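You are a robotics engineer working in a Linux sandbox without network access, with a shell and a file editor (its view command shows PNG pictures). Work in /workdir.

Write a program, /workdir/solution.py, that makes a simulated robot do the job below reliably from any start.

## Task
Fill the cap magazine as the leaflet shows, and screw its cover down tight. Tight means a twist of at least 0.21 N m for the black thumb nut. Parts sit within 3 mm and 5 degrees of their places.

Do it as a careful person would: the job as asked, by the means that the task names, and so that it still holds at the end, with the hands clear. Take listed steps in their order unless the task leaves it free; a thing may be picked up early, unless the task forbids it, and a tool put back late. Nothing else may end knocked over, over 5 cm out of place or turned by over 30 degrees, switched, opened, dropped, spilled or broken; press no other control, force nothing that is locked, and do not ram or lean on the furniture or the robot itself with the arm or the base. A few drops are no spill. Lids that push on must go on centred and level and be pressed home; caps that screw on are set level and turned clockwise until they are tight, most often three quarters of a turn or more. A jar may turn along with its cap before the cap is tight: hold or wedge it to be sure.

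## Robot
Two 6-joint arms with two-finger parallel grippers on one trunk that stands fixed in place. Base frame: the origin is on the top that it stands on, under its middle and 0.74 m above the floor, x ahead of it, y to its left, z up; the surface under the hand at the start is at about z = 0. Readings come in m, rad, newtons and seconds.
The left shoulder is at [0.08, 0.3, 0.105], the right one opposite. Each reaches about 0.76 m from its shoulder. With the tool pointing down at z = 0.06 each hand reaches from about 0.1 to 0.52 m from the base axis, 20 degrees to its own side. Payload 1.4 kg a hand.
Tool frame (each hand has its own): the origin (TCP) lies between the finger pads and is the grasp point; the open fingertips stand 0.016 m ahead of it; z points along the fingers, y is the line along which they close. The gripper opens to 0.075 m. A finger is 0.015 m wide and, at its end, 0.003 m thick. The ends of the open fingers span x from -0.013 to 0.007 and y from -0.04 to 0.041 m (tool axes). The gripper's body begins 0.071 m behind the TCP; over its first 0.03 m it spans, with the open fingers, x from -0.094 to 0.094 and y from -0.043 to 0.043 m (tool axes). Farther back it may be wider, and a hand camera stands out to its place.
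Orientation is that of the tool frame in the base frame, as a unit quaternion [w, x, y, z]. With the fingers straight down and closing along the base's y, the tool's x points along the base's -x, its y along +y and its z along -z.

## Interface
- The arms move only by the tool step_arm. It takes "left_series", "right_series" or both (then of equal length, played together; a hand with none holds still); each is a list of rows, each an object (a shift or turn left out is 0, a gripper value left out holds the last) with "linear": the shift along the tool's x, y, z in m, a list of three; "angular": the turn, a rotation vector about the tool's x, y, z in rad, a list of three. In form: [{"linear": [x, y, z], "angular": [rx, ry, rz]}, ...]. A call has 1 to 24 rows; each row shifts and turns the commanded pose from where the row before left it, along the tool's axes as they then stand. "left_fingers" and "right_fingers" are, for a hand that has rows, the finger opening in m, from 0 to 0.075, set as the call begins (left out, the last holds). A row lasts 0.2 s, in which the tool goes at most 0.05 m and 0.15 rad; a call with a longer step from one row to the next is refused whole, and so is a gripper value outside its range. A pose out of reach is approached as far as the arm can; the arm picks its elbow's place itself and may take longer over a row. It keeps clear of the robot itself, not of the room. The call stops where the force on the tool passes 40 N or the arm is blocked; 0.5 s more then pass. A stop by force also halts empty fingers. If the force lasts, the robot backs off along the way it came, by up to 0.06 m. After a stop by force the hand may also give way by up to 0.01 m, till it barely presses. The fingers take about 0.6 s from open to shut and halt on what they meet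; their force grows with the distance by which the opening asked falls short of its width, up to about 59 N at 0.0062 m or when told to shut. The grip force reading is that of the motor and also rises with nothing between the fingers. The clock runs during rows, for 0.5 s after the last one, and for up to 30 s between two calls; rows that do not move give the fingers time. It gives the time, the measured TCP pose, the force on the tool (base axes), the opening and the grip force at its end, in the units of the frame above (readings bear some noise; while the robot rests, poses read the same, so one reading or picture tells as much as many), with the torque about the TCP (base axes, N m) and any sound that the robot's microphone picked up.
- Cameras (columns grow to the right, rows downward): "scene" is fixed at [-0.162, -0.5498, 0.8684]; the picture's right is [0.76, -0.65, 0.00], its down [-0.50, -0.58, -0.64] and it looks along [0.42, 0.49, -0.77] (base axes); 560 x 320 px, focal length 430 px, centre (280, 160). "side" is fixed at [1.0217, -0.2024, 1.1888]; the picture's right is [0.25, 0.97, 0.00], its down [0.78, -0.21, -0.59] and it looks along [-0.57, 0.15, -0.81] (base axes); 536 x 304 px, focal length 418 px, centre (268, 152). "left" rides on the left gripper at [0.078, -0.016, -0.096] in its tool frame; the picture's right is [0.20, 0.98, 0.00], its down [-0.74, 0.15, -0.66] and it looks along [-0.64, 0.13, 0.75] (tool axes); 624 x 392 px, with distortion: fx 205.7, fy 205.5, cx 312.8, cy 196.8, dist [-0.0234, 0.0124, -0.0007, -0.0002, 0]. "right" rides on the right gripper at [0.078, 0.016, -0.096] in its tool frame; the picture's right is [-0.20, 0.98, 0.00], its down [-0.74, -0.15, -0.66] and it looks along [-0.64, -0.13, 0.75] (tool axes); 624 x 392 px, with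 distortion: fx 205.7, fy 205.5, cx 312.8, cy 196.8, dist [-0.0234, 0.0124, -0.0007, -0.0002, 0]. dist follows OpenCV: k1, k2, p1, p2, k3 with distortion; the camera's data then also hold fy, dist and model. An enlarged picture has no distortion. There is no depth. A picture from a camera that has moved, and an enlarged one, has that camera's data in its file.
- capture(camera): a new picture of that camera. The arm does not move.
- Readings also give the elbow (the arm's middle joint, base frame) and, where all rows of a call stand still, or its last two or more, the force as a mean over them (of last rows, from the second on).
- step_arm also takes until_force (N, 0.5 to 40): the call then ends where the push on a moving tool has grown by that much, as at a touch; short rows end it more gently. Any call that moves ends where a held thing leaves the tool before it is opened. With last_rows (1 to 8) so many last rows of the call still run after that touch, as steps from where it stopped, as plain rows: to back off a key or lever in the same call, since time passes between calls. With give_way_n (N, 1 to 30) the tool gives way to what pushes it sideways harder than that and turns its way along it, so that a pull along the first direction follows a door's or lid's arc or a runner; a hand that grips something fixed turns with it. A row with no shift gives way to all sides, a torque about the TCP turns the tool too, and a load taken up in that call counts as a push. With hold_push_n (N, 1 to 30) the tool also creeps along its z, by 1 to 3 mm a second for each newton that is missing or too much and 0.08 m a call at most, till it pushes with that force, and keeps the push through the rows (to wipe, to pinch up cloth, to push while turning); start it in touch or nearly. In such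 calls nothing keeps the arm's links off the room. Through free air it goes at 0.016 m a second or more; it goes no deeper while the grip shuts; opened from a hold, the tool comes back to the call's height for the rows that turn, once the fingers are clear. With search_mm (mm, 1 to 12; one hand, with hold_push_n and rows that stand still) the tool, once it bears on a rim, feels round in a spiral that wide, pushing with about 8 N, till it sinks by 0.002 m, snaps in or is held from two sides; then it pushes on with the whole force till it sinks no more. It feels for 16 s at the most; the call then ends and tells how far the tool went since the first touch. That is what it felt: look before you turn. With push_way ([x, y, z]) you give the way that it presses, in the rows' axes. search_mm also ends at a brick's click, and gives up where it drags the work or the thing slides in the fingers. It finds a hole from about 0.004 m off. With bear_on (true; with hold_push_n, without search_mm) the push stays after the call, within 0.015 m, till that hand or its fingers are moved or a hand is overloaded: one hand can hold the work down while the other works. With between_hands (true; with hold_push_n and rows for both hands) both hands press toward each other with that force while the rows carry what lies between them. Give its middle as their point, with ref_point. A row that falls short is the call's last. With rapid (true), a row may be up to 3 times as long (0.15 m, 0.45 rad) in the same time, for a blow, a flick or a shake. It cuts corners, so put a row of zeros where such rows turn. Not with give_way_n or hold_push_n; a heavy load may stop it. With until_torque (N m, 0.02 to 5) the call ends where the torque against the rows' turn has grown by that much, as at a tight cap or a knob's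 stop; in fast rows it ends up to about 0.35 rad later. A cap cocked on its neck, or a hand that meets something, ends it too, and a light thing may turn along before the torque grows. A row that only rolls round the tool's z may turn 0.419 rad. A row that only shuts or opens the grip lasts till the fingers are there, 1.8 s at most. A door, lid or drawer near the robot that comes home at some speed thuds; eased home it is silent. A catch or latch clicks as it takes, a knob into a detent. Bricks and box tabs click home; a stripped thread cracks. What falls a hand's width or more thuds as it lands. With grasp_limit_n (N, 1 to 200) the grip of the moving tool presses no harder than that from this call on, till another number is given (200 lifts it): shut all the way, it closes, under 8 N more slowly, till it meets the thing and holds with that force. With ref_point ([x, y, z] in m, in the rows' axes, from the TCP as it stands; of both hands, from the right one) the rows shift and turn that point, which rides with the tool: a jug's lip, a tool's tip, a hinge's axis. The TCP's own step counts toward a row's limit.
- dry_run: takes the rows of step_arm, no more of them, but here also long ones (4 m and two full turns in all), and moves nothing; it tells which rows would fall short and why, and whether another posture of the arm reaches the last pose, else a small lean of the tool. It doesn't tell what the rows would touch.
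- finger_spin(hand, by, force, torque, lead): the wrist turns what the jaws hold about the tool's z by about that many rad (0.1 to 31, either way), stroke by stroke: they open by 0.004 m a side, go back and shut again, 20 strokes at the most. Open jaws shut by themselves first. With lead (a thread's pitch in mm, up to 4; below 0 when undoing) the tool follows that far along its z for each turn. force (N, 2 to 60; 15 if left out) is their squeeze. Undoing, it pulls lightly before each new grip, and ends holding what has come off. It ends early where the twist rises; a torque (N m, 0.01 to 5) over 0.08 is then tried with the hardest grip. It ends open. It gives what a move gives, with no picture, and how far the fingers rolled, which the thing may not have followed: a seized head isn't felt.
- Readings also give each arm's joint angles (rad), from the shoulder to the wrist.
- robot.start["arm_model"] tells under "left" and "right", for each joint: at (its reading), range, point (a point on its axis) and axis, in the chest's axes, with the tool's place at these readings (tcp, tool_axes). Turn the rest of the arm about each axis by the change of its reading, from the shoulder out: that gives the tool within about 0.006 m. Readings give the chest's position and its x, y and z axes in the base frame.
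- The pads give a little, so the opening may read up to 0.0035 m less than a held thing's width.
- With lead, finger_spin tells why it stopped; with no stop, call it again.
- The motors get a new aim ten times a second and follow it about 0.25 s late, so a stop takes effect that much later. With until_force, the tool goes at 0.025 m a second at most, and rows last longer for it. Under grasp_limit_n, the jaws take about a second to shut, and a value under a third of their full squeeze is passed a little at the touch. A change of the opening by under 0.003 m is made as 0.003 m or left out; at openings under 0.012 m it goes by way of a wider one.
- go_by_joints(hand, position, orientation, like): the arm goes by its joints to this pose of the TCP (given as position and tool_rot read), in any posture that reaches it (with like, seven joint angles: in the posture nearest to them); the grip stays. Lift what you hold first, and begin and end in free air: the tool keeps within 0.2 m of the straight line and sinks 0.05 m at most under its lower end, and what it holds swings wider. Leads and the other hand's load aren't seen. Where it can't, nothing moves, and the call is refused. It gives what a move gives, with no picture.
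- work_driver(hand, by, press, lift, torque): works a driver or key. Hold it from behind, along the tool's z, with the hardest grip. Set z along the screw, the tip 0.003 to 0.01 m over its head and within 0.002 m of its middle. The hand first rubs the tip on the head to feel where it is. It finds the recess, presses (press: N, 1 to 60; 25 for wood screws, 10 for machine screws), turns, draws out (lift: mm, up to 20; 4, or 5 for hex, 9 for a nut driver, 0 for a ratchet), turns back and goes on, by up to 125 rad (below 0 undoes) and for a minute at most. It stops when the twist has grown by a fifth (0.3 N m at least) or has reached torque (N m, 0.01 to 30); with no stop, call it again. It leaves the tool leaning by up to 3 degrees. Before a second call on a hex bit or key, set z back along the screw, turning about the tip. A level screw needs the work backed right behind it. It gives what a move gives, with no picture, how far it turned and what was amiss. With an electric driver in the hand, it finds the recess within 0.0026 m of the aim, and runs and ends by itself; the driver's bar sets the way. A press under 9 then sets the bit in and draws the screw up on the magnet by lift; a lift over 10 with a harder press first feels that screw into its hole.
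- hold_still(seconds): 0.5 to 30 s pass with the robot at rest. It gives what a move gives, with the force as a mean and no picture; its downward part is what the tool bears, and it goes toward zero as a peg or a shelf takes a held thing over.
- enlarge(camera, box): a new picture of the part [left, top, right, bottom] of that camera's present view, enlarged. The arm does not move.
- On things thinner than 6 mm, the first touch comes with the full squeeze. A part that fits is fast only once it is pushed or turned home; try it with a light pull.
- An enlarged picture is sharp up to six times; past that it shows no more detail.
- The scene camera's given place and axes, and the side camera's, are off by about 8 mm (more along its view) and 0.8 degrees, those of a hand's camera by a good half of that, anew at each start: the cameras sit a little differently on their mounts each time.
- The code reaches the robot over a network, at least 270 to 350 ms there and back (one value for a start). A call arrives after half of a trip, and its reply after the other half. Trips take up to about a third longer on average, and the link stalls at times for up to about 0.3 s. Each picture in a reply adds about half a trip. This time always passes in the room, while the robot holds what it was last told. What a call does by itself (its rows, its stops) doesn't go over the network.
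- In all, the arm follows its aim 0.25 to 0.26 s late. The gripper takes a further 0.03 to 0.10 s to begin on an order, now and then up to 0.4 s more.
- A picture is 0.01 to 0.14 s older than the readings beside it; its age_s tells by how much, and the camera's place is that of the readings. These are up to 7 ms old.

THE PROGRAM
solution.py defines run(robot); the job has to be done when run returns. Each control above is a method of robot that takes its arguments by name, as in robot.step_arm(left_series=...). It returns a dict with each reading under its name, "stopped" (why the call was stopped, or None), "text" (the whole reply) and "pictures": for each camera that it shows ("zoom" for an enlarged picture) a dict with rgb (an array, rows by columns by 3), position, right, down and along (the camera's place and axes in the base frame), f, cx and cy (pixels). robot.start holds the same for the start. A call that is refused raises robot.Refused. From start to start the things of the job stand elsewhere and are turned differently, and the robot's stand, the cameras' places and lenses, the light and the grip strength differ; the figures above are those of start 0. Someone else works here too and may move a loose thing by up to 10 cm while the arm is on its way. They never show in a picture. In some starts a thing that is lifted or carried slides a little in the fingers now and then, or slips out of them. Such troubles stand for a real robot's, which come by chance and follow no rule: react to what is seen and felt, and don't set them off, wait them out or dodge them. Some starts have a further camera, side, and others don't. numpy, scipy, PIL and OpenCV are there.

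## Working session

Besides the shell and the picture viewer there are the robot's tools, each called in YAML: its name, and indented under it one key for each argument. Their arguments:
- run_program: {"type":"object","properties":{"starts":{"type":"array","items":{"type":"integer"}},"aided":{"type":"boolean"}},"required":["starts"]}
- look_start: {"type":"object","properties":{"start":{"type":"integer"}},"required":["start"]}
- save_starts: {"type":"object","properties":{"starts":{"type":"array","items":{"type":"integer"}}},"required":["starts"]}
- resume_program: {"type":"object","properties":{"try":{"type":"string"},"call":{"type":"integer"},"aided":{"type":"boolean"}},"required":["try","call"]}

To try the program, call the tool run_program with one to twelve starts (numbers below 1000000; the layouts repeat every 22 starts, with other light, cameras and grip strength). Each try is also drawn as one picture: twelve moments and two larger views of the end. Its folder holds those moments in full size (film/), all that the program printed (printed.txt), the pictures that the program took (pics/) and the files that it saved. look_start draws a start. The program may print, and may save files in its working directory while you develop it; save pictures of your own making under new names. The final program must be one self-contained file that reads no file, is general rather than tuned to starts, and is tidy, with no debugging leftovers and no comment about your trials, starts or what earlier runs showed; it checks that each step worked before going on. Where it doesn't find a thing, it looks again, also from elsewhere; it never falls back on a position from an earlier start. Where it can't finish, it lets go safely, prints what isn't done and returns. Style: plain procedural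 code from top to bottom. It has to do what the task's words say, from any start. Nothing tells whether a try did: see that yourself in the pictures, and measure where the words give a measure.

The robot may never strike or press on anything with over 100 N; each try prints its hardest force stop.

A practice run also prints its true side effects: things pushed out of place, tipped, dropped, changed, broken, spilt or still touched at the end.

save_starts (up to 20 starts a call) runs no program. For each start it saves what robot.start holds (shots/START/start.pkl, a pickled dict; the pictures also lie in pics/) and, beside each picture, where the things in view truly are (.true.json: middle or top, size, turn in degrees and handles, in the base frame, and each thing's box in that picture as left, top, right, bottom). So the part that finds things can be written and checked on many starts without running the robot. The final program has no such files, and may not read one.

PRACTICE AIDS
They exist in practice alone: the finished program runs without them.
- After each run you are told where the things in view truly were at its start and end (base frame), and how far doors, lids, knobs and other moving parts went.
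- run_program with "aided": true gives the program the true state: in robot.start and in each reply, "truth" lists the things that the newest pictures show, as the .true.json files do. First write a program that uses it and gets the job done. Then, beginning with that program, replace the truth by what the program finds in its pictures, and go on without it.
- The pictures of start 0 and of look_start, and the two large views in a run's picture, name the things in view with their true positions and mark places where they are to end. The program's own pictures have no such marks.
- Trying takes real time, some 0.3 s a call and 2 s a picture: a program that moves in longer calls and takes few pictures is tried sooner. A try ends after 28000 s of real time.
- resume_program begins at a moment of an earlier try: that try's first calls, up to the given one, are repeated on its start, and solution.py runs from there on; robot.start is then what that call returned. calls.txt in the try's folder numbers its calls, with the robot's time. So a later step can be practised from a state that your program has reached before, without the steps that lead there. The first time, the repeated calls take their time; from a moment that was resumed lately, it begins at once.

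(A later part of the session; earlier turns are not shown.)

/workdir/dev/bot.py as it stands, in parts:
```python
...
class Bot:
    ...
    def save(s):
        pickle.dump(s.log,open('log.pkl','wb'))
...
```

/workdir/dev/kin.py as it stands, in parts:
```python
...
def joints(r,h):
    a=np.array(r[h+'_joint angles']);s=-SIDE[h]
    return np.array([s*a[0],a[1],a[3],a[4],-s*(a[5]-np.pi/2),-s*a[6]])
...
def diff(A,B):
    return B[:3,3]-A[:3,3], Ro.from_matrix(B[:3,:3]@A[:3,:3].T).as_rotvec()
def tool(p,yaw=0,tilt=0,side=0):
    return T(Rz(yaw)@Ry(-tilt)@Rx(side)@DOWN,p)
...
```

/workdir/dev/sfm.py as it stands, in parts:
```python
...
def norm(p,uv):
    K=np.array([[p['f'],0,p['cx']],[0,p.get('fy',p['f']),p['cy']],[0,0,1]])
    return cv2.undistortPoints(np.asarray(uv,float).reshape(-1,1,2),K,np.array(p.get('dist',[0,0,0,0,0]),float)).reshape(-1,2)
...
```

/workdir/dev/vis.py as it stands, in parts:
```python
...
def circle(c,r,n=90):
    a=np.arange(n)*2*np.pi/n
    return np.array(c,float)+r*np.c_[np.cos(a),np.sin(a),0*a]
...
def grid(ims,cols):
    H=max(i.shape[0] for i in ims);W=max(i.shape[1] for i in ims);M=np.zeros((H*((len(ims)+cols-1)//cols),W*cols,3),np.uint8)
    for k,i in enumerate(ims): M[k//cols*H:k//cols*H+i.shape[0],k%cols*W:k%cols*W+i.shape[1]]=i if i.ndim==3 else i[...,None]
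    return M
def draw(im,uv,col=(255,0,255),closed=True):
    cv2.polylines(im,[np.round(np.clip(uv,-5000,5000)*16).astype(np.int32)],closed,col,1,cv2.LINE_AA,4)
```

View /tmp/m.png

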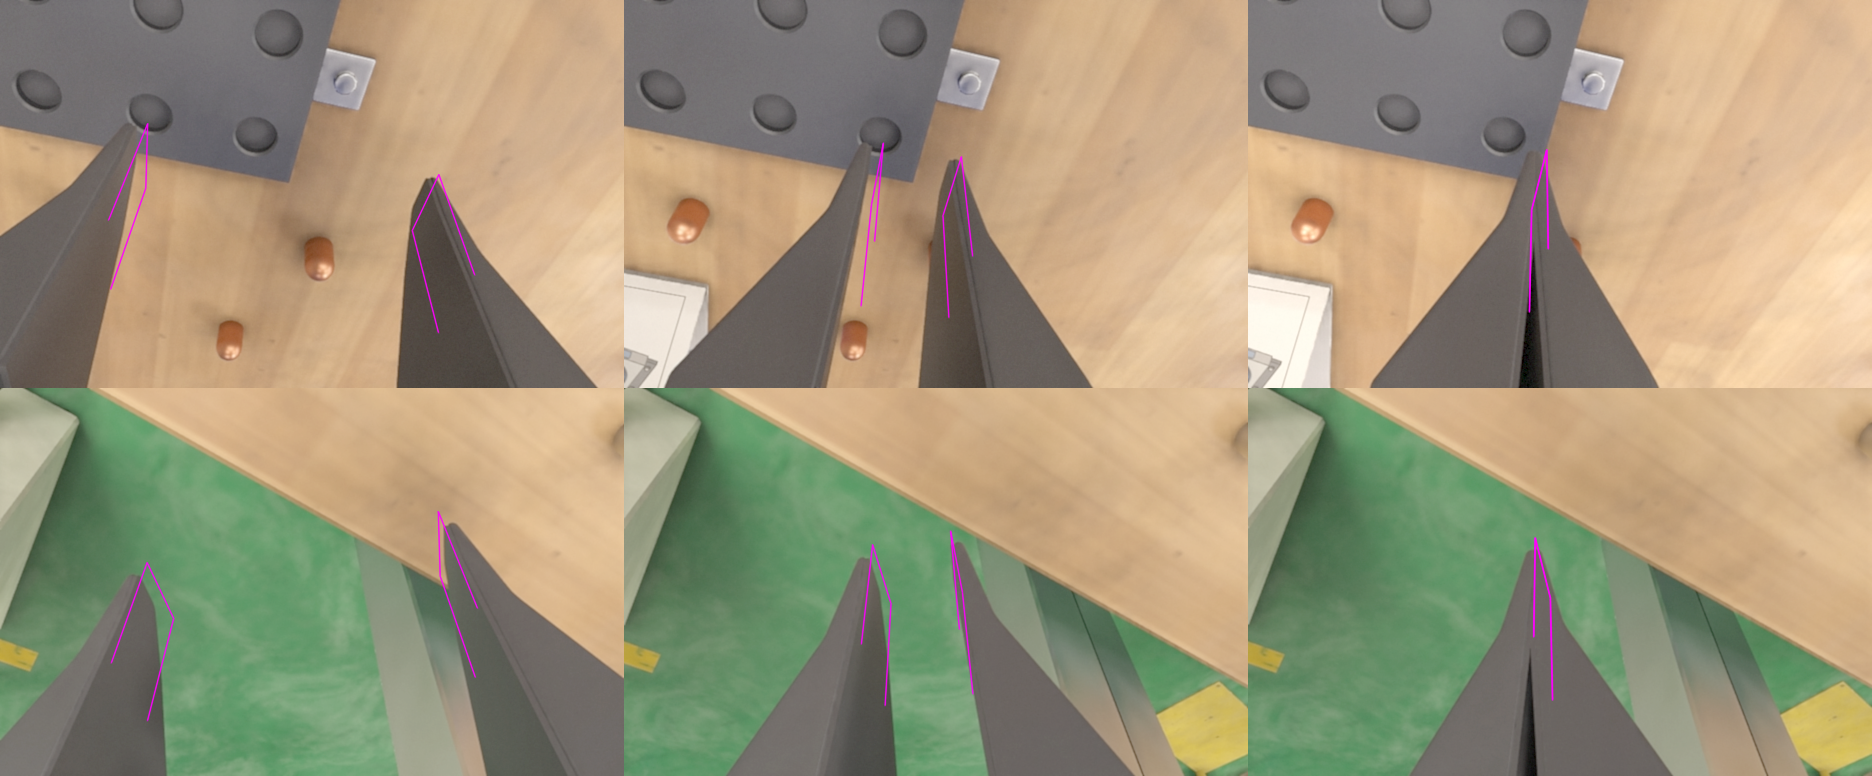

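```bash
mkdir -p /workdir/src; cd /workdir; cat > src/10_kin.py <<'EOF'
# ---------------------------------------------------------------- frames and arm kinematics

SIDE = {'left': 1, 'right': -1}
OTHER = {'left': 'right', 'right': 'left'}
LOW = np.array([-2.5, -1.53, 0.40, -1.535, -1.53, -2.05])
HIGH = np.array([2.5, 2.05, 3.05, 1.535, 1.53, 2.05])
DOWN = np.diag([-1.0, 1.0, -1.0])
UP = np.array([0.0, 0.0, 1.0])
OPEN = 0.075


def unit(v):
    return v / (np.linalg.norm(v, axis=-1, keepdims=True) + 1e-12)


def turn(vector):
    return Rotation.from_rotvec(vector).as_matrix()


def about(axis, angle):
    """Rotation matrices about a coordinate axis, for an angle or an array of angles."""
    angle = np.asarray(angle, float)
    i, j = (axis + 1) % 3, (axis + 2) % 3
    R = np.zeros(angle.shape + (3, 3))
    R[..., axis, axis] = 1
    R[..., i, i] = R[..., j, j] = np.cos(angle)
    R[..., j, i] = np.sin(angle)
    R[..., i, j] = -R[..., j, i]
    return R


def frame(R=np.eye(3), p=(0, 0, 0)):
    R, p = np.asarray(R, float), np.asarray(p, float)
    M = np.zeros(np.broadcast_shapes(R.shape[:-2], p.shape[:-1]) + (4, 4))
    M[..., :3, :3], M[..., :3, 3], M[..., 3, 3] = R, p, 1
    return M


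def upright(x, y, z, yaw=0.0):
    return frame(about(2, yaw), (x, y, z))


def shifted(M, by):
    return frame(p=by) @ M


def nudged(M, step):
    """M shifted by step[:3] and turned by step[3:] about its own origin, both in base axes."""
    return frame(turn(step[3:]) @ M[:3, :3], M[:3, 3] + step[:3])


def gap(A, B):
    """The step that takes frame A to frame B."""
    R = B[..., :3, :3] @ np.swapaxes(A[..., :3, :3], -1, -2)
    return np.concatenate([B[..., :3, 3] - A[..., :3, 3], Rotation.from_matrix(R).as_rotvec()], -1)


def carry(M, points):
    return np.asarray(points, float) @ np.swapaxes(M[..., :3, :3], -1, -2) + M[..., None, :3, 3]


def heading(M):
    return np.arctan2(M[1, 0], M[0, 0])


def lean(M):
    return np.arccos(np.clip(M[2, 2], -1, 1))


def wrap(angle, period=2 * np.pi):
    return (angle + period / 2) % period - period / 2


def shoulder(hand):
    return np.array([0.06, 0.3 * SIDE[hand], 0.105])


def links(hand, q):
    """Frames of the six links and, last, of the tool."""
    chain = [frame(about(2, q[..., 0]), shoulder(hand)),
             frame(about(1, q[..., 1]), (0.02, 0, 0)),
             frame(about(1, q[..., 2] - np.pi / 2), (0, 0, 0.264)),
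             frame(about(1, q[..., 3] - np.pi / 2), (0.245, 0, 0.06)),
             frame(about(0, q[..., 4]), (0, 0, -0.074)),
             frame(about(2, q[..., 5])),
             frame(DOWN, (-0.044, 0, -0.1663))]
    return list(accumulate(chain, np.matmul))


def tool_at(hand, q):
    return links(hand, q)[-1]


def joints_for(hand, M):
    """Joint angles that put the tool at M; NaN where it is out of reach."""
    R = M[..., :3, :3]
    wrist = M[..., :3, 3] - R @ [0.044, 0, 0.1663] - shoulder(hand)
    swing = np.arctan2(wrist[..., 1], wrist[..., 0])
    A = about(2, -swing) @ R @ DOWN
    pitch = np.arctan2(A[..., 0, 2], A[..., 2, 2])
    x = np.hypot(wrist[..., 0], wrist[..., 1]) - 0.02 + 0.074 * np.sin(pitch)
    z = wrist[..., 2] + 0.074 * np.cos(pitch)
    upper, fore = 0.264, np.hypot(0.245, 0.06)
    cosine = (x * x + z * z - upper ** 2 - fore ** 2) / (2 * upper * fore)
    bend = np.arccos(np.where(np.abs(cosine) <= 1, cosine, np.nan))
    lift = np.arctan2(x, z) - np.arctan2(fore * np.sin(bend), upper + fore * np.cos(bend))
    elbow = bend + np.arctan2(0.06, 0.245)
    return np.stack([swing, lift, elbow, pitch - lift - elbow + np.pi,
                     np.arcsin(np.clip(-A[..., 1, 2], -1, 1)), np.arctan2(A[..., 1, 0], A[..., 1, 1])], -1)


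def weight_torques(hand, q):
    """Rough torques that the arm's own weight puts on its joints."""
    F = links(hand, q)
    masses = [(1, (0, 0, 0.13), 1.5), (2, (0.12, 0, 0.05), 1.0), (3, (0, 0, -0.05), 0.5), (5, (0, 0, -0.055), 1.1)]
    torques = np.zeros(np.shape(q))
    for link, centre, mass in masses:
        at = carry(F[link], [centre])[..., 0, :]
        for j, axis in enumerate([2, 1, 1, 1, 0, 2][:link + 1]):
            arm, along = at - F[j][..., :3, 3], F[j][..., :3, axis]
            torques[..., j] += 9.81 * mass * (arm[..., 0] * along[..., 1] - arm[..., 1] * along[..., 0])
    return torques


def camera_mount(hand, error=np.zeros(6)):
    s = SIDE[hand]
    axes = [[0.2022 * s, 0.9793, 0], [-0.7385, 0.1525 * s, -0.6568], [-0.6432, 0.1328 * s, 0.7541]]
    return nudged(frame(Rotation.from_matrix(np.transpose(axes)).as_matrix(), (0.0783, -0.0162 * s, -0.0965)), error)
EOF
cat > src/20_models.py <<'EOF'
# ---------------------------------------------------------------- edge models of the things
# A model is an array of edge points: place, tangent, the normals of the two faces that meet there, and
# whether the edge shows as a crease (1) or only where it forms the outline (0).

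def ring(radius, z, centre=(0, 0), n=48, faces=((0, 1), (0, 1)), crease=1):
    angle = np.arange(n) * 2 * np.pi / n
    out = np.c_[np.cos(angle), np.sin(angle), np.zeros(n)]
    normals = [out * sideways + UP * upward for sideways, upward in faces]
    return np.c_[out * radius + (*centre, z), np.cross(UP, out), normals[0], normals[1], np.full(n, crease)]


def revolved(profile, creases, n=64):
    """A convex body of revolution from (radius, height) pairs that run from the foot upward."""
    profile = np.array(profile, float)
    steps = np.diff(profile, axis=0)
    normals = [(0, -1)] + [tuple(unit(np.array([dz, -dr]))) for dr, dz in steps] + [(0, 1)]
    parts = [ring(r, z, n=n, faces=normals[k:k + 2], crease=int(k in creases)) for k, (r, z) in enumerate(profile)]
    for (r, z), (dr, dz), normal in zip(profile, steps, normals[1:]):
        count = int(np.hypot(dr, dz) / 0.0011)
        for share in (np.arange(count) + 0.5) / max(count, 1):
            side = ring(r + share * dr, z + share * dz, n=n, faces=(normal, normal), crease=0)
            side[:, 3:6] = unit(unit(side[:, :3] * (1, 1, 0)) * dr + UP * dz)
            side[:, 6:9] = side[:, 6:9] @ about(2, np.pi / n)
            side[:, 9:12] = side[:, 9:12] @ about(2, -np.pi / n)
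            parts.append(side)
    return np.vstack(parts)


def segment(a, b, pitch, faces=(UP, UP), crease=1):
    a, b = np.array(a, float), np.array(b, float)
    n = max(2, int(np.linalg.norm(b - a) / pitch))
    places = a + np.outer((np.arange(n) + 0.5) / n, b - a)
    return np.c_[places, np.tile(np.r_[unit(b - a), faces[0], faces[1], crease], (n, 1))]


def block(centre, half, pitch, rounding=0.0):
    """The outline edges of a box whose edges are rounded."""
    parts = []
    for along in range(3):
        i, j = (along + 1) % 3, (along + 2) % 3
        for a, b in product((1, -1), repeat=2):
            first, second, run = np.eye(3)[i] * a, np.eye(3)[j] * b, np.eye(3)[along] * (half[along] - rounding)
            core = centre + first * (half[i] - rounding) + second * (half[j] - rounding)
            facets = [first * np.cos(t) + second * np.sin(t) for t in np.linspace(0, np.pi / 2, 5)]
            for one, two in zip(facets, facets[1:]):
                middle = core + rounding * unit(one + two)
                parts.append(segment(middle - run, middle + run, pitch, (one, two), 0))
    return np.vstack(parts)


def rectangle(half_x, half_y, z, pitch, trim):
    return np.vstack([segment((s * half_x, trim - half_y, z), (s * half_x, half_y - trim, z), pitch) for s in (1, -1)]
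                     + [segment((trim - half_x, s * half_y, z), (half_x - trim, s * half_y, z), pitch) for s in (1, -1)])
EOF
cat > src/30_fit.py <<'EOF'
# ---------------------------------------------------------------- pictures and model fitting

def project(pic, points):
    """Pixels and depths of base-frame points in a picture."""
    C = pic['pose']
    Y = (np.asarray(points, float) - C[:3, 3]) @ C[:3, :3]
    depth = Y[..., 2]
    x, y = (np.clip(Y[..., k] / np.maximum(depth, 1e-4), -4, 4) for k in (0, 1))
    if 'dist' in pic:
        k1, k2, p1, p2, _ = pic['dist']
        r = x * x + y * y
        gain = 1 + k1 * r + k2 * r * r
        x, y = x * gain + 2 * p1 * x * y + p2 * (r + 2 * x * x), y * gain + p1 * (r + 2 * y * y) + 2 * p2 * x * y
    return np.stack([pic['f'] * x + pic['cx'] - 0.5, pic.get('fy', pic['f']) * y + pic['cy'] - 0.5], -1), depth


def sample(image, pixels):
    pixels = np.asarray(pixels, np.float32)
    flat = pixels.reshape(len(pixels), -1, 2)
    values = cv2.remap(image, flat[..., 0], flat[..., 1], cv2.INTER_LINEAR)
    return values.reshape(pixels.shape[:-1] + image.shape[2:])


def in_view(pic, points):
    """Which points lie in the picture and are not hidden by the hand."""
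    pixels, depth = project(pic, points)
    return (sample(pic['free'], pixels) > 0.99) & (depth > 0.02)


def showing(pic, model, pose):
    """Places, pixels and picture normals of the model's edges that show at this pose."""
    eye = carry(inv(pose), [pic['pose'][:3, 3]])[0]
    first, second = (np.sum(model[:, k:k + 3] * (eye - model[:, :3]), 1) > 0 for k in (6, 9))
    edges = model[(first != second) | (first & (model[:, 12] > 0))]
    if len(edges):
        edges = edges[in_view(pic, carry(pose, edges[:, :3]))]
    pixels = project(pic, carry(pose, edges[:, :3]))[0]
    along = unit(project(pic, carry(pose, edges[:, :3] + 1e-4 * edges[:, 3:6]))[0] - pixels)
    return edges[:, :3], pixels, along[:, ::-1] * (1, -1)


def edge_image(pic):
    """Brightness and two colour differences; colour counts more, as grain and shadows have little of it."""
    if 'edges' not in pic:
        mix = np.array([[0.33, 0.33, 0.33], [1.0, -1.0, 0.0], [0.0, 1.0, -1.0]], np.float32)
        pic['edges'] = cv2.GaussianBlur(pic['rgb'].astype(np.float32) @ mix.T, (0, 0), 0.8)
    return pic['edges']


def nearest_edges(pic, pixels, normals, reach):
    """For each pixel the offset along its normal to the best edge within reach, and that edge's strength."""
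    step = 0.5
    offsets = np.arange(-reach - 1.5, reach + 1.51, step)
    line = pixels[:, None] + offsets[:, None] * normals[:, None]
    tangents = normals[:, None, ::-1] * (1, -1)
    profile = sum(sample(edge_image(pic), line + k * tangents) for k in (-1.5, 0, 1.5)) / 3
    slope = np.linalg.norm(profile[:, 4:] - profile[:, :-4], axis=2) / (profile[..., 0].mean(1, keepdims=True) + 40)
    middle, offsets = slope[:, 1:-1], offsets[3:-3]
    peaks = middle * ((middle >= slope[:, :-2]) & (middle > slope[:, 2:]))
    best = np.argmax(np.minimum(peaks, 0.2 + 0.1 * peaks) * np.exp(-0.7 * (offsets / reach) ** 2), 1)
    rows = np.arange(len(best))
    before, top, after = (slope[rows, best + k] for k in range(3))
    fine = np.clip(0.5 * (before - after) / np.minimum(before - 2 * top + after, -1e-6), -0.5, 0.5)
    return offsets[best] + step * fine, peaks[rows, best]


def slide(pic, model, poses, reach):
    """The best of the poses after sliding each across the view, by up to reach metres, onto strong edges."""
    C = pic['pose']
    scale = pic['f'] / max(project(pic, poses[0][:3, 3])[1], 0.03)
    coarse = max(1.0, reach * scale / 22)
    small = cv2.resize(edge_image(pic), None, fx=1 / coarse, fy=1 / coarse, interpolation=cv2.INTER_AREA)
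    level = cv2.blur(small[..., 0], (5, 5))[..., None] + 40
    across, down = (cv2.Sobel(small, -1, k, 1 - k) / (4 * level) for k in (1, 0))
    n = int(reach * scale / coarse) + 1
    maps = [np.pad(np.minimum(np.linalg.norm(np.cos(a) * across + np.sin(a) * down, axis=2), 0.22)
                   - 0.6 * np.minimum(np.linalg.norm(np.cos(a) * down - np.sin(a) * across, axis=2), 0.22), n + 1)
            for a in np.arange(8) * np.pi / 8]
    best, found = -1.0, poses[0]
    for pose in poses:
        _, pixels, normals = showing(pic, model, pose)
        score = np.zeros((2 * n + 1, 2 * n + 1), np.float32)
        bins = np.round(np.arctan2(normals[:, 1], normals[:, 0]) * 8 / np.pi).astype(int) % 8
        cells = np.clip(np.round((pixels + 0.5) / coarse + 0.5).astype(int), 0, small.shape[1::-1])
        for (u, v), k in zip(cells, bins):
            score += maps[k][v:v + 2 * n + 1, u:u + 2 * n + 1]
        score /= len(bins) + 10
        if score.max() > best:
            v, u = np.unravel_index(score.argmax(), score.shape)
            best, found = score.max(), shifted(pose, C[:3, :2] @ (u - n, v - n) * coarse / scale)
    return found


def fit(pic, model, pose, spread, reaches=(6, 4, 3, 2, 2), centre=None):
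    """Fit a model's pose to a picture's edges. spread gives how far, per axis, the pose may be off centre.

    Returns the pose, the information matrix of the edges alone and the share of edge points that match.
    """
    centre = pose if centre is None else centre
    prior = np.diag(1 / np.square(spread))
    information, share = np.zeros((6, 6)), 0.0
    for reach in reaches:
        places, pixels, normals = showing(pic, model, pose)
        if len(places) < 20:
            return pose, information, 0.0
        offsets, strength = nearest_edges(pic, pixels, normals, reach)
        targets = pixels + offsets[:, None] * normals
        trust = np.clip((strength - 0.025) / 0.08, 0, 1) * min(1.0, 60 / len(places))
        for width in (max(0.7, reach * 0.7), max(0.6, reach * 0.35), max(0.5, reach * 0.2)):
            points = carry(pose, places)
            now = project(pic, points)[0]
            miss = np.sum((targets - now) * normals, 1)
            slope = np.stack([np.sum((project(pic, points + 1e-5 * axis)[0] - now) * normals, 1) / 1e-5
                              for axis in np.eye(3)], 1)
            J = np.c_[slope, np.cross(points - pose[:3, 3], slope)]
            weight = trust / (1 + (miss / width) ** 2) ** 2 / width ** 2
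            information = J.T @ (J * weight[:, None])
            pose = nudged(pose, np.linalg.solve(information + prior, J.T @ (weight * miss) + prior @ gap(pose, centre)))
        share = np.mean((np.abs(miss) < 1.2) & (strength > 0.04))
    return pose, information, share
EOF
cat > src/00_head.py <<'EOF'
"""Fill the cap magazine: two drums, five domed caps, five flat caps, the cover and two thumb nuts."""
from itertools import accumulate, product
from types import SimpleNamespace

import cv2
import numpy as np
from numpy.linalg import inv, norm
from scipy.optimize import least_squares
from scipy.spatial.transform import Rotation
EOF
cat > dev/build.py <<'EOF'
import glob
src='\n\n'.join(open(f).read() for f in sorted(glob.glob('/workdir/src/*.py')))
open('/workdir/dev/main.py','w').write(src)
EOF
python3 dev/build.py
cat > /tmp/f.py <<'EOF'
import sys;sys.path.insert(0,'/workdir/dev')
from main import *
import pickle,vis
np.set_printoptions(precision=4,suppress=True,linewidth=170)
L=[e for e in pickle.load(open('runs/006_start1/log.pkl','rb')) if e['tag']=='finger' and e['box']]
# rough corners by hand from the left camera at three openings
C=camera_mount('left',np.array([.0022,-.0,.0,0,0,0]));p=dict(L[0]['pic'],pose=C)
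gs=(.0749,.0201,0)
def tri(obs):
    r=least_squares(lambda X:np.concatenate([project(p,[X[0],s*(g/2+X[1]),X[2]])[0]-uv for s,g,uv in obs]),[0,0,0]);return r.x*1e3,np.abs(r.fun).max()
print('kink',tri([(-1,gs[0],(72,185)),(-1,gs[1],(205,210)),(-1,gs[2],(257,218)),(1,gs[0],(478,250)),(1,gs[1],(364,235)),(1,gs[2],(329,225))]))
print('tip',tri([(-1,gs[0],(130,123)),(-1,gs[1],(242,144)),(-1,gs[2],(284,150)),(1,gs[0],(433,178)),(1,gs[1],(332,160)),(1,gs[2],(291,151))]))
print('rear',tri([(-1,gs[0],(139,158)),(1,gs[0],(412,208)),(1,gs[1],(314,192))]))
ims=[]
for s in(0,7):
    d=pickle.load(open(f'shots/{s}/start.pkl','rb'))
    for h in SIDE:
        im=d['pictures'][h]['rgb'][150:,120:500];ims.append(cv2.resize((255*(im/255.)**.5).astype(np.uint8),None,fx=2,fy=2,interpolation=cv2.INTER_CUBIC))
vis.save(vis.grid(ims[:2],2))
EOF
python3 /tmp/f.py
```

```text
kink (array([ 1.9223,  9.421 , -3.5951]), np.float64(12.638268206122433))
tip (array([ 2.4013,  2.8041, 24.9258]), np.float64(12.77470129538375))
rear (array([-12.1756,   2.511 ,  29.0982]), np.float64(9.940372220235702))
```

View /tmp/m.png

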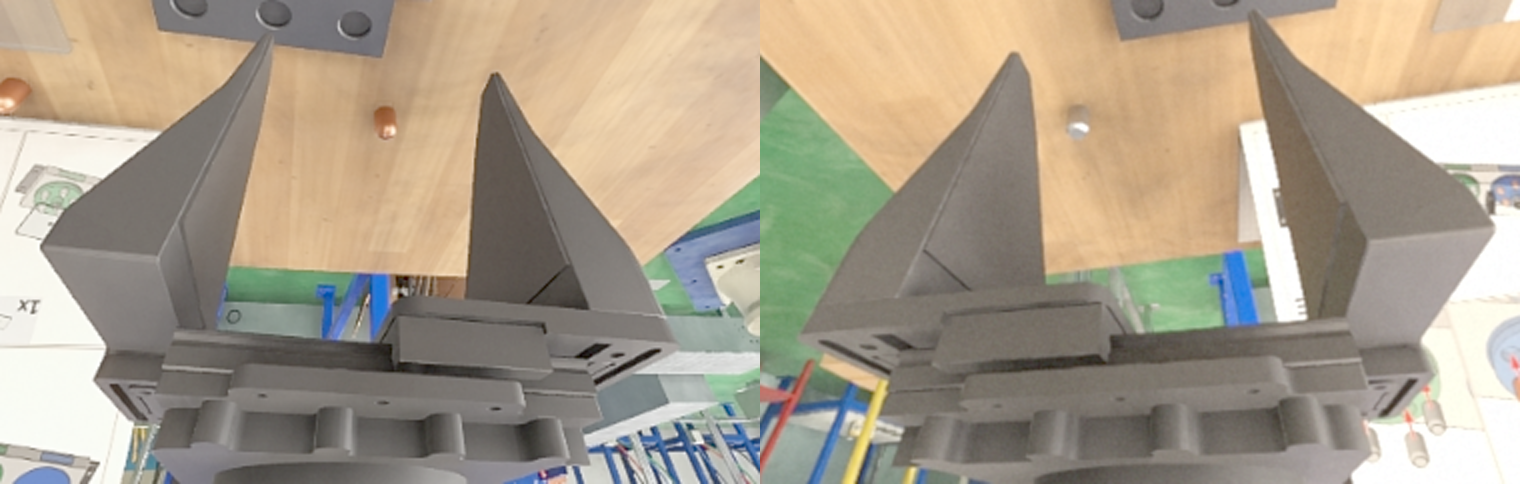

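```bash
cd /workdir; cat > /tmp/f.py <<'EOF'
import sys;sys.path.insert(0,'/workdir/dev')
from main import *
import pickle,vis
np.set_printoptions(precision=4,suppress=True,linewidth=170)
L=[e for e in pickle.load(open('runs/006_start1/log.pkl','rb')) if e['tag']=='finger' and e['box']]
gs=(.0749,.0201,0)
O=[[(-1,gs[0],(130,123)),(-1,gs[1],(242,144)),(-1,gs[2],(284,150)),(1,gs[0],(433,178)),(1,gs[1],(332,160)),(1,gs[2],(291,151))],
[(-1,gs[0],(72,185)),(-1,gs[1],(205,210)),(-1,gs[2],(257,218)),(1,gs[0],(478,250)),(1,gs[1],(364,235)),(1,gs[2],(329,225))],
[(-1,gs[0],(139,158)),(1,gs[0],(412,208)),(1,gs[1],(314,192))]]
def res(x):
    p=dict(L[0]['pic'],pose=camera_mount('left',np.r_[0,x[9],0,x[10:13]]))
    return np.r_[np.concatenate([project(p,[X[0],s*(g/2+X[1]),X[2]])[0]-uv for X,obs in zip(x[:9].reshape(3,3),O) for s,g,uv in obs]),x[10:]*100]
r=least_squares(res,np.zeros(13));print(r.x*1e3,np.abs(r.fun).max())
V=r.x[:9].reshape(3,3)
# vertices: outer tip, kink, far outer, inner tip, rear tip, far inner
V=np.array([V[0],V[1],V[1]+(0.0,.013,-.03),V[0]*(1,0,1),V[2]*(1,0,1),V[2]*(1,0,1)+(-.012,0,-.03)])
pics=[]
for k,s in enumerate((0,1,19)):
    for e in pickle.load(open(f'runs/006_start{s}/log.pkl','rb')):
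        if e['tag']=='finger' and e['box']: pics.append(dict(e['pic'],h=e['cam'],g=e['state'][e['cam']+'_opening'],key=(s,e['cam'])))
for s in range(22):
    d=pickle.load(open(f'shots/{s}/start.pkl','rb'))
    for h in SIDE: pics.append(dict(d['pictures'][h],h=h,g=d[h+'_opening'],key=(s,h)))
pickle.dump((V,pics),open('/tmp/fing.pkl','wb'))
p=pics[4*2];p['pose']=camera_mount('left',np.r_[0,r.x[9],0,r.x[10:13]]);im=(255*(p['rgb']/255.)**.55).astype(np.uint8)
for s in(1,-1): vis.draw(im,project(p,(V[[2,1,0,3,4,5]]+(0,p['g']/2,0))*(1,s,1))[0],closed=False)
vis.save(im)
EOF
python3 /tmp/f.py
```

```text
[  6.8042   1.288   14.8452   5.2891   7.7473 -10.0946  -1.7422  -1.4233  12.133   -2.2003 -24.4579  -0.     -25.5882] 5.535838136596226
```

View /tmp/m.png

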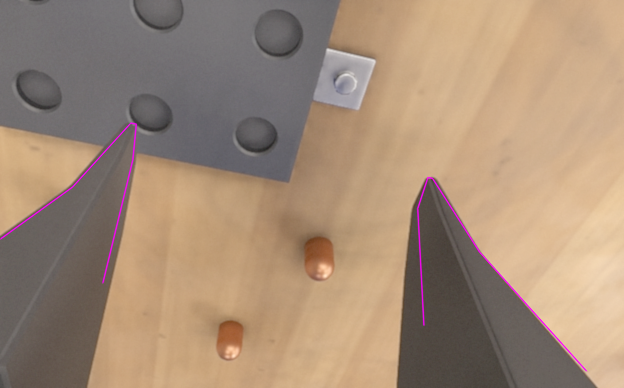

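```bash
cd /workdir; cat > /tmp/f2.py <<'EOF'
import sys;sys.path.insert(0,'/workdir/dev')
from main import *
import pickle,vis
from scipy.sparse import lil_matrix
np.set_printoptions(precision=2,suppress=True,linewidth=170)
V,pics=pickle.load(open('/tmp/fing.pkl','rb'))
V[5]=(-.022,0,-.018);V[:,1]=np.maximum(V[:,1],0)
V=np.array([V,V])
SEG=[(0,1),(1,2),(3,4),(4,5),(0,3)]
def model(V,h,g,idx=False):
    out=[];ids=[]
    for f,s in enumerate((SIDE[h],-SIDE[h])):
        W=(V[f]+(0,g/2,0))*(1,s,1)
        for a,b in SEG:
            n={(0,3):4,(3,4):8}.get((a,b),14);t=(np.arange(n)+1)/(n+1)
            P=W[a]+np.outer(t,W[b]-W[a]);N=np.array([1.,0,-1]) if a!=3 and a!=4 else np.array([0,-s,0.])
            if a in(3,4) and g<0.01: N=np.array([-1.,0,0])
            if (a,b)==(0,3) and g<0.01: pass
            out.append(np.c_[P,np.tile(np.r_[unit(W[b]-W[a]),N,N,1],(n,1))])
    return np.vstack(out)
keys=sorted({p['key'] for p in pics});E={k:np.zeros(6) for k in keys}
for p in pics: p['free']=np.ones(p['rgb'].shape[:2],np.float32);p['pose']=camera_mount(p['h'])
for k in keys:
    p=[p for p in pics if p['key']==k][0];m=model(V,p['h'],p['g'])
    M=slide(p,m,[np.eye(4)],0.009);M,_,sh=fit(p,m,M,[.004]*3+[.008]*3,(6,4,3,2),centre=np.eye(4));E[k]=gap(p['pose'],inv(M)@p['pose'])
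for it in range(5):
    obs=[]
    for p in pics:
        p['pose']=camera_mount(p['h'],E[p['key']]);m=model(V,p['h'],p['g'])
        eye=p['pose'][:3,3];vs=(np.sum(m[:,6:9]*(eye-m[:,:3]),1)>0.002);px=project(p,m[:,:3])[0];vs&=in_view(p,m[:,:3]);t=unit(project(p,m[:,:3]+1e-4*m[:,3:6])[0]-px);n=t[:,::-1]*(1,-1)
        o,s=nearest_edges(p,px,n,[8,5,3,2,2][it]*(1 if p['f']>300 else .6));vs&=s>0.1
        obs.append((p,vs,(px+o[:,None]*n)[vs],n[vs]))
    def res(x):
        V=x[:36].reshape(2,6,3)*1e-3;e=x[36:].reshape(-1,6)*1e-3;out=[]
        for p,vs,tg,n in obs:
            q=dict(p,pose=camera_mount(p['h'],e[keys.index(p['key'])]));out.append(np.sum((project(q,model(V,p['h'],p['g'])[vs,:3])[0]-tg)*n,1)/.5)
        return np.r_[np.concatenate(out),(e/np.r_[[.0025]*3,[.005]*3]).ravel(),(V[0]-V[1]).ravel()/.0003,V[:,3:5,1].ravel()/.001,(V[:,2,2]+.04)/1e-4,(V[:,5,2]+.018)/1e-4,(V[:,0,2]-V[:,3,2])/2e-4,(V[:,0,0]-V[:,3,0])/2e-4]
    x=np.r_[V.ravel(),np.concatenate([E[k] for k in keys])]*1e3
    for gn in range(3):
        r0=res(x);J=np.zeros((len(r0),len(x)));rows=np.cumsum([0]+[o[1].sum() for o in obs])
        for j in range(36): d=x.copy();d[j]+=1e-3;J[:,j]=(res(d)-r0)/1e-3
        for j in range(6):
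            d=x.copy();d[36+j::6]+=1e-3;c=(res(d)-r0)/1e-3
            for i,o in enumerate(obs): J[rows[i]:rows[i+1],36+6*keys.index(o[0]['key'])+j]=c[rows[i]:rows[i+1]]
            for i in range(len(keys)): J[rows[-1]+6*i+j,36+6*i+j]=c[rows[-1]+6*i+j]
        w=np.ones(len(r0));w[:rows[-1]]=1/(1+(r0[:rows[-1]]/[4,3,2,1.5,1.5][it])**2)/4
        x-=np.linalg.solve(J.T@(J*w[:,None])+1e-2*np.eye(len(x)),J.T@(w*r0))
    V=x[:36].reshape(2,6,3)*1e-3;E=dict(zip(keys,x[36:].reshape(-1,6)*1e-3));print(it,np.median(abs(r0[:rows[-1]]))*.5*1.48)
print(V*1e3)
for h in SIDE: A=np.array([E[k] for k in keys if k[1]==h])*1e3;print(h,A.mean(0),A.std(0),abs(A).max(0))
for s in(0,1,19): print(s,E[s,'left']*1e3,E[s,'right']*1e3)
ims=[]
for p in [pics[i] for i in(0,2,4,6)]:
    p['pose']=camera_mount(p['h'],E[p['key']]);im=(255*(p['rgb']/255.)**.55).astype(np.uint8)
    for u in project(p,model(V,p['h'],p['g'])[:,:3])[0]: cv2.circle(im,tuple(np.round(u).astype(int)),1,(255,0,255),-1)
    ims.append(im[100:])
vis.save(vis.grid(ims,2))
EOF
time python3 /tmp/f2.py
```

```text
0 0.32723573070865347
1 0.30650688556046557
2 0.2762454154984389
3 0.2174688296188787
4 0.22010677934519723
[[[  6.12   2.95  15.25]
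  [  6.49   7.54 -12.29]
  [  6.59  19.03 -40.  ]
  [  5.78   0.13  15.08]
  [ -5.87  -0.1   14.08]
  [-33.91   0.92 -18.  ]]

 [[  6.03   2.79  15.35]
  [  6.38   7.64 -12.4 ]
  [  6.62  19.04 -40.  ]
  [  5.91   0.09  15.28]
  [ -6.21  -0.17  14.  ]
  [-33.95   0.97 -18.  ]]]
left [ 0.34 -0.13 -0.31  0.34  0.56  0.1 ] [3.46 2.56 3.26 4.41 2.8  2.46] [ 7.26  7.28  8.19 10.08  6.53  4.33]
right [-0.34  0.7   0.31 -0.71 -0.56  0.01] [4.66 3.42 3.8  4.34 3.31 4.62] [8.54 7.96 7.52 9.8  7.94 9.6 ]
0 [ 6.75 -0.22 -2.02  2.88  1.2  -1.55] [-2.62  2.96  0.04 -1.14 -7.94 -3.68]
1 [ 1.03  2.5  -1.5  -0.22 -2.23 -3.57] [-1.16  0.08  5.85  5.97 -2.95 -9.6 ]
19 [-1.41 -2.92  0.31 -3.44  2.42  3.45] [-1.08  0.9  -2.06  4.59 -5.19  3.5 ]
real	0m22.752s
user	0m23.297s
sys	0m1.315s
```

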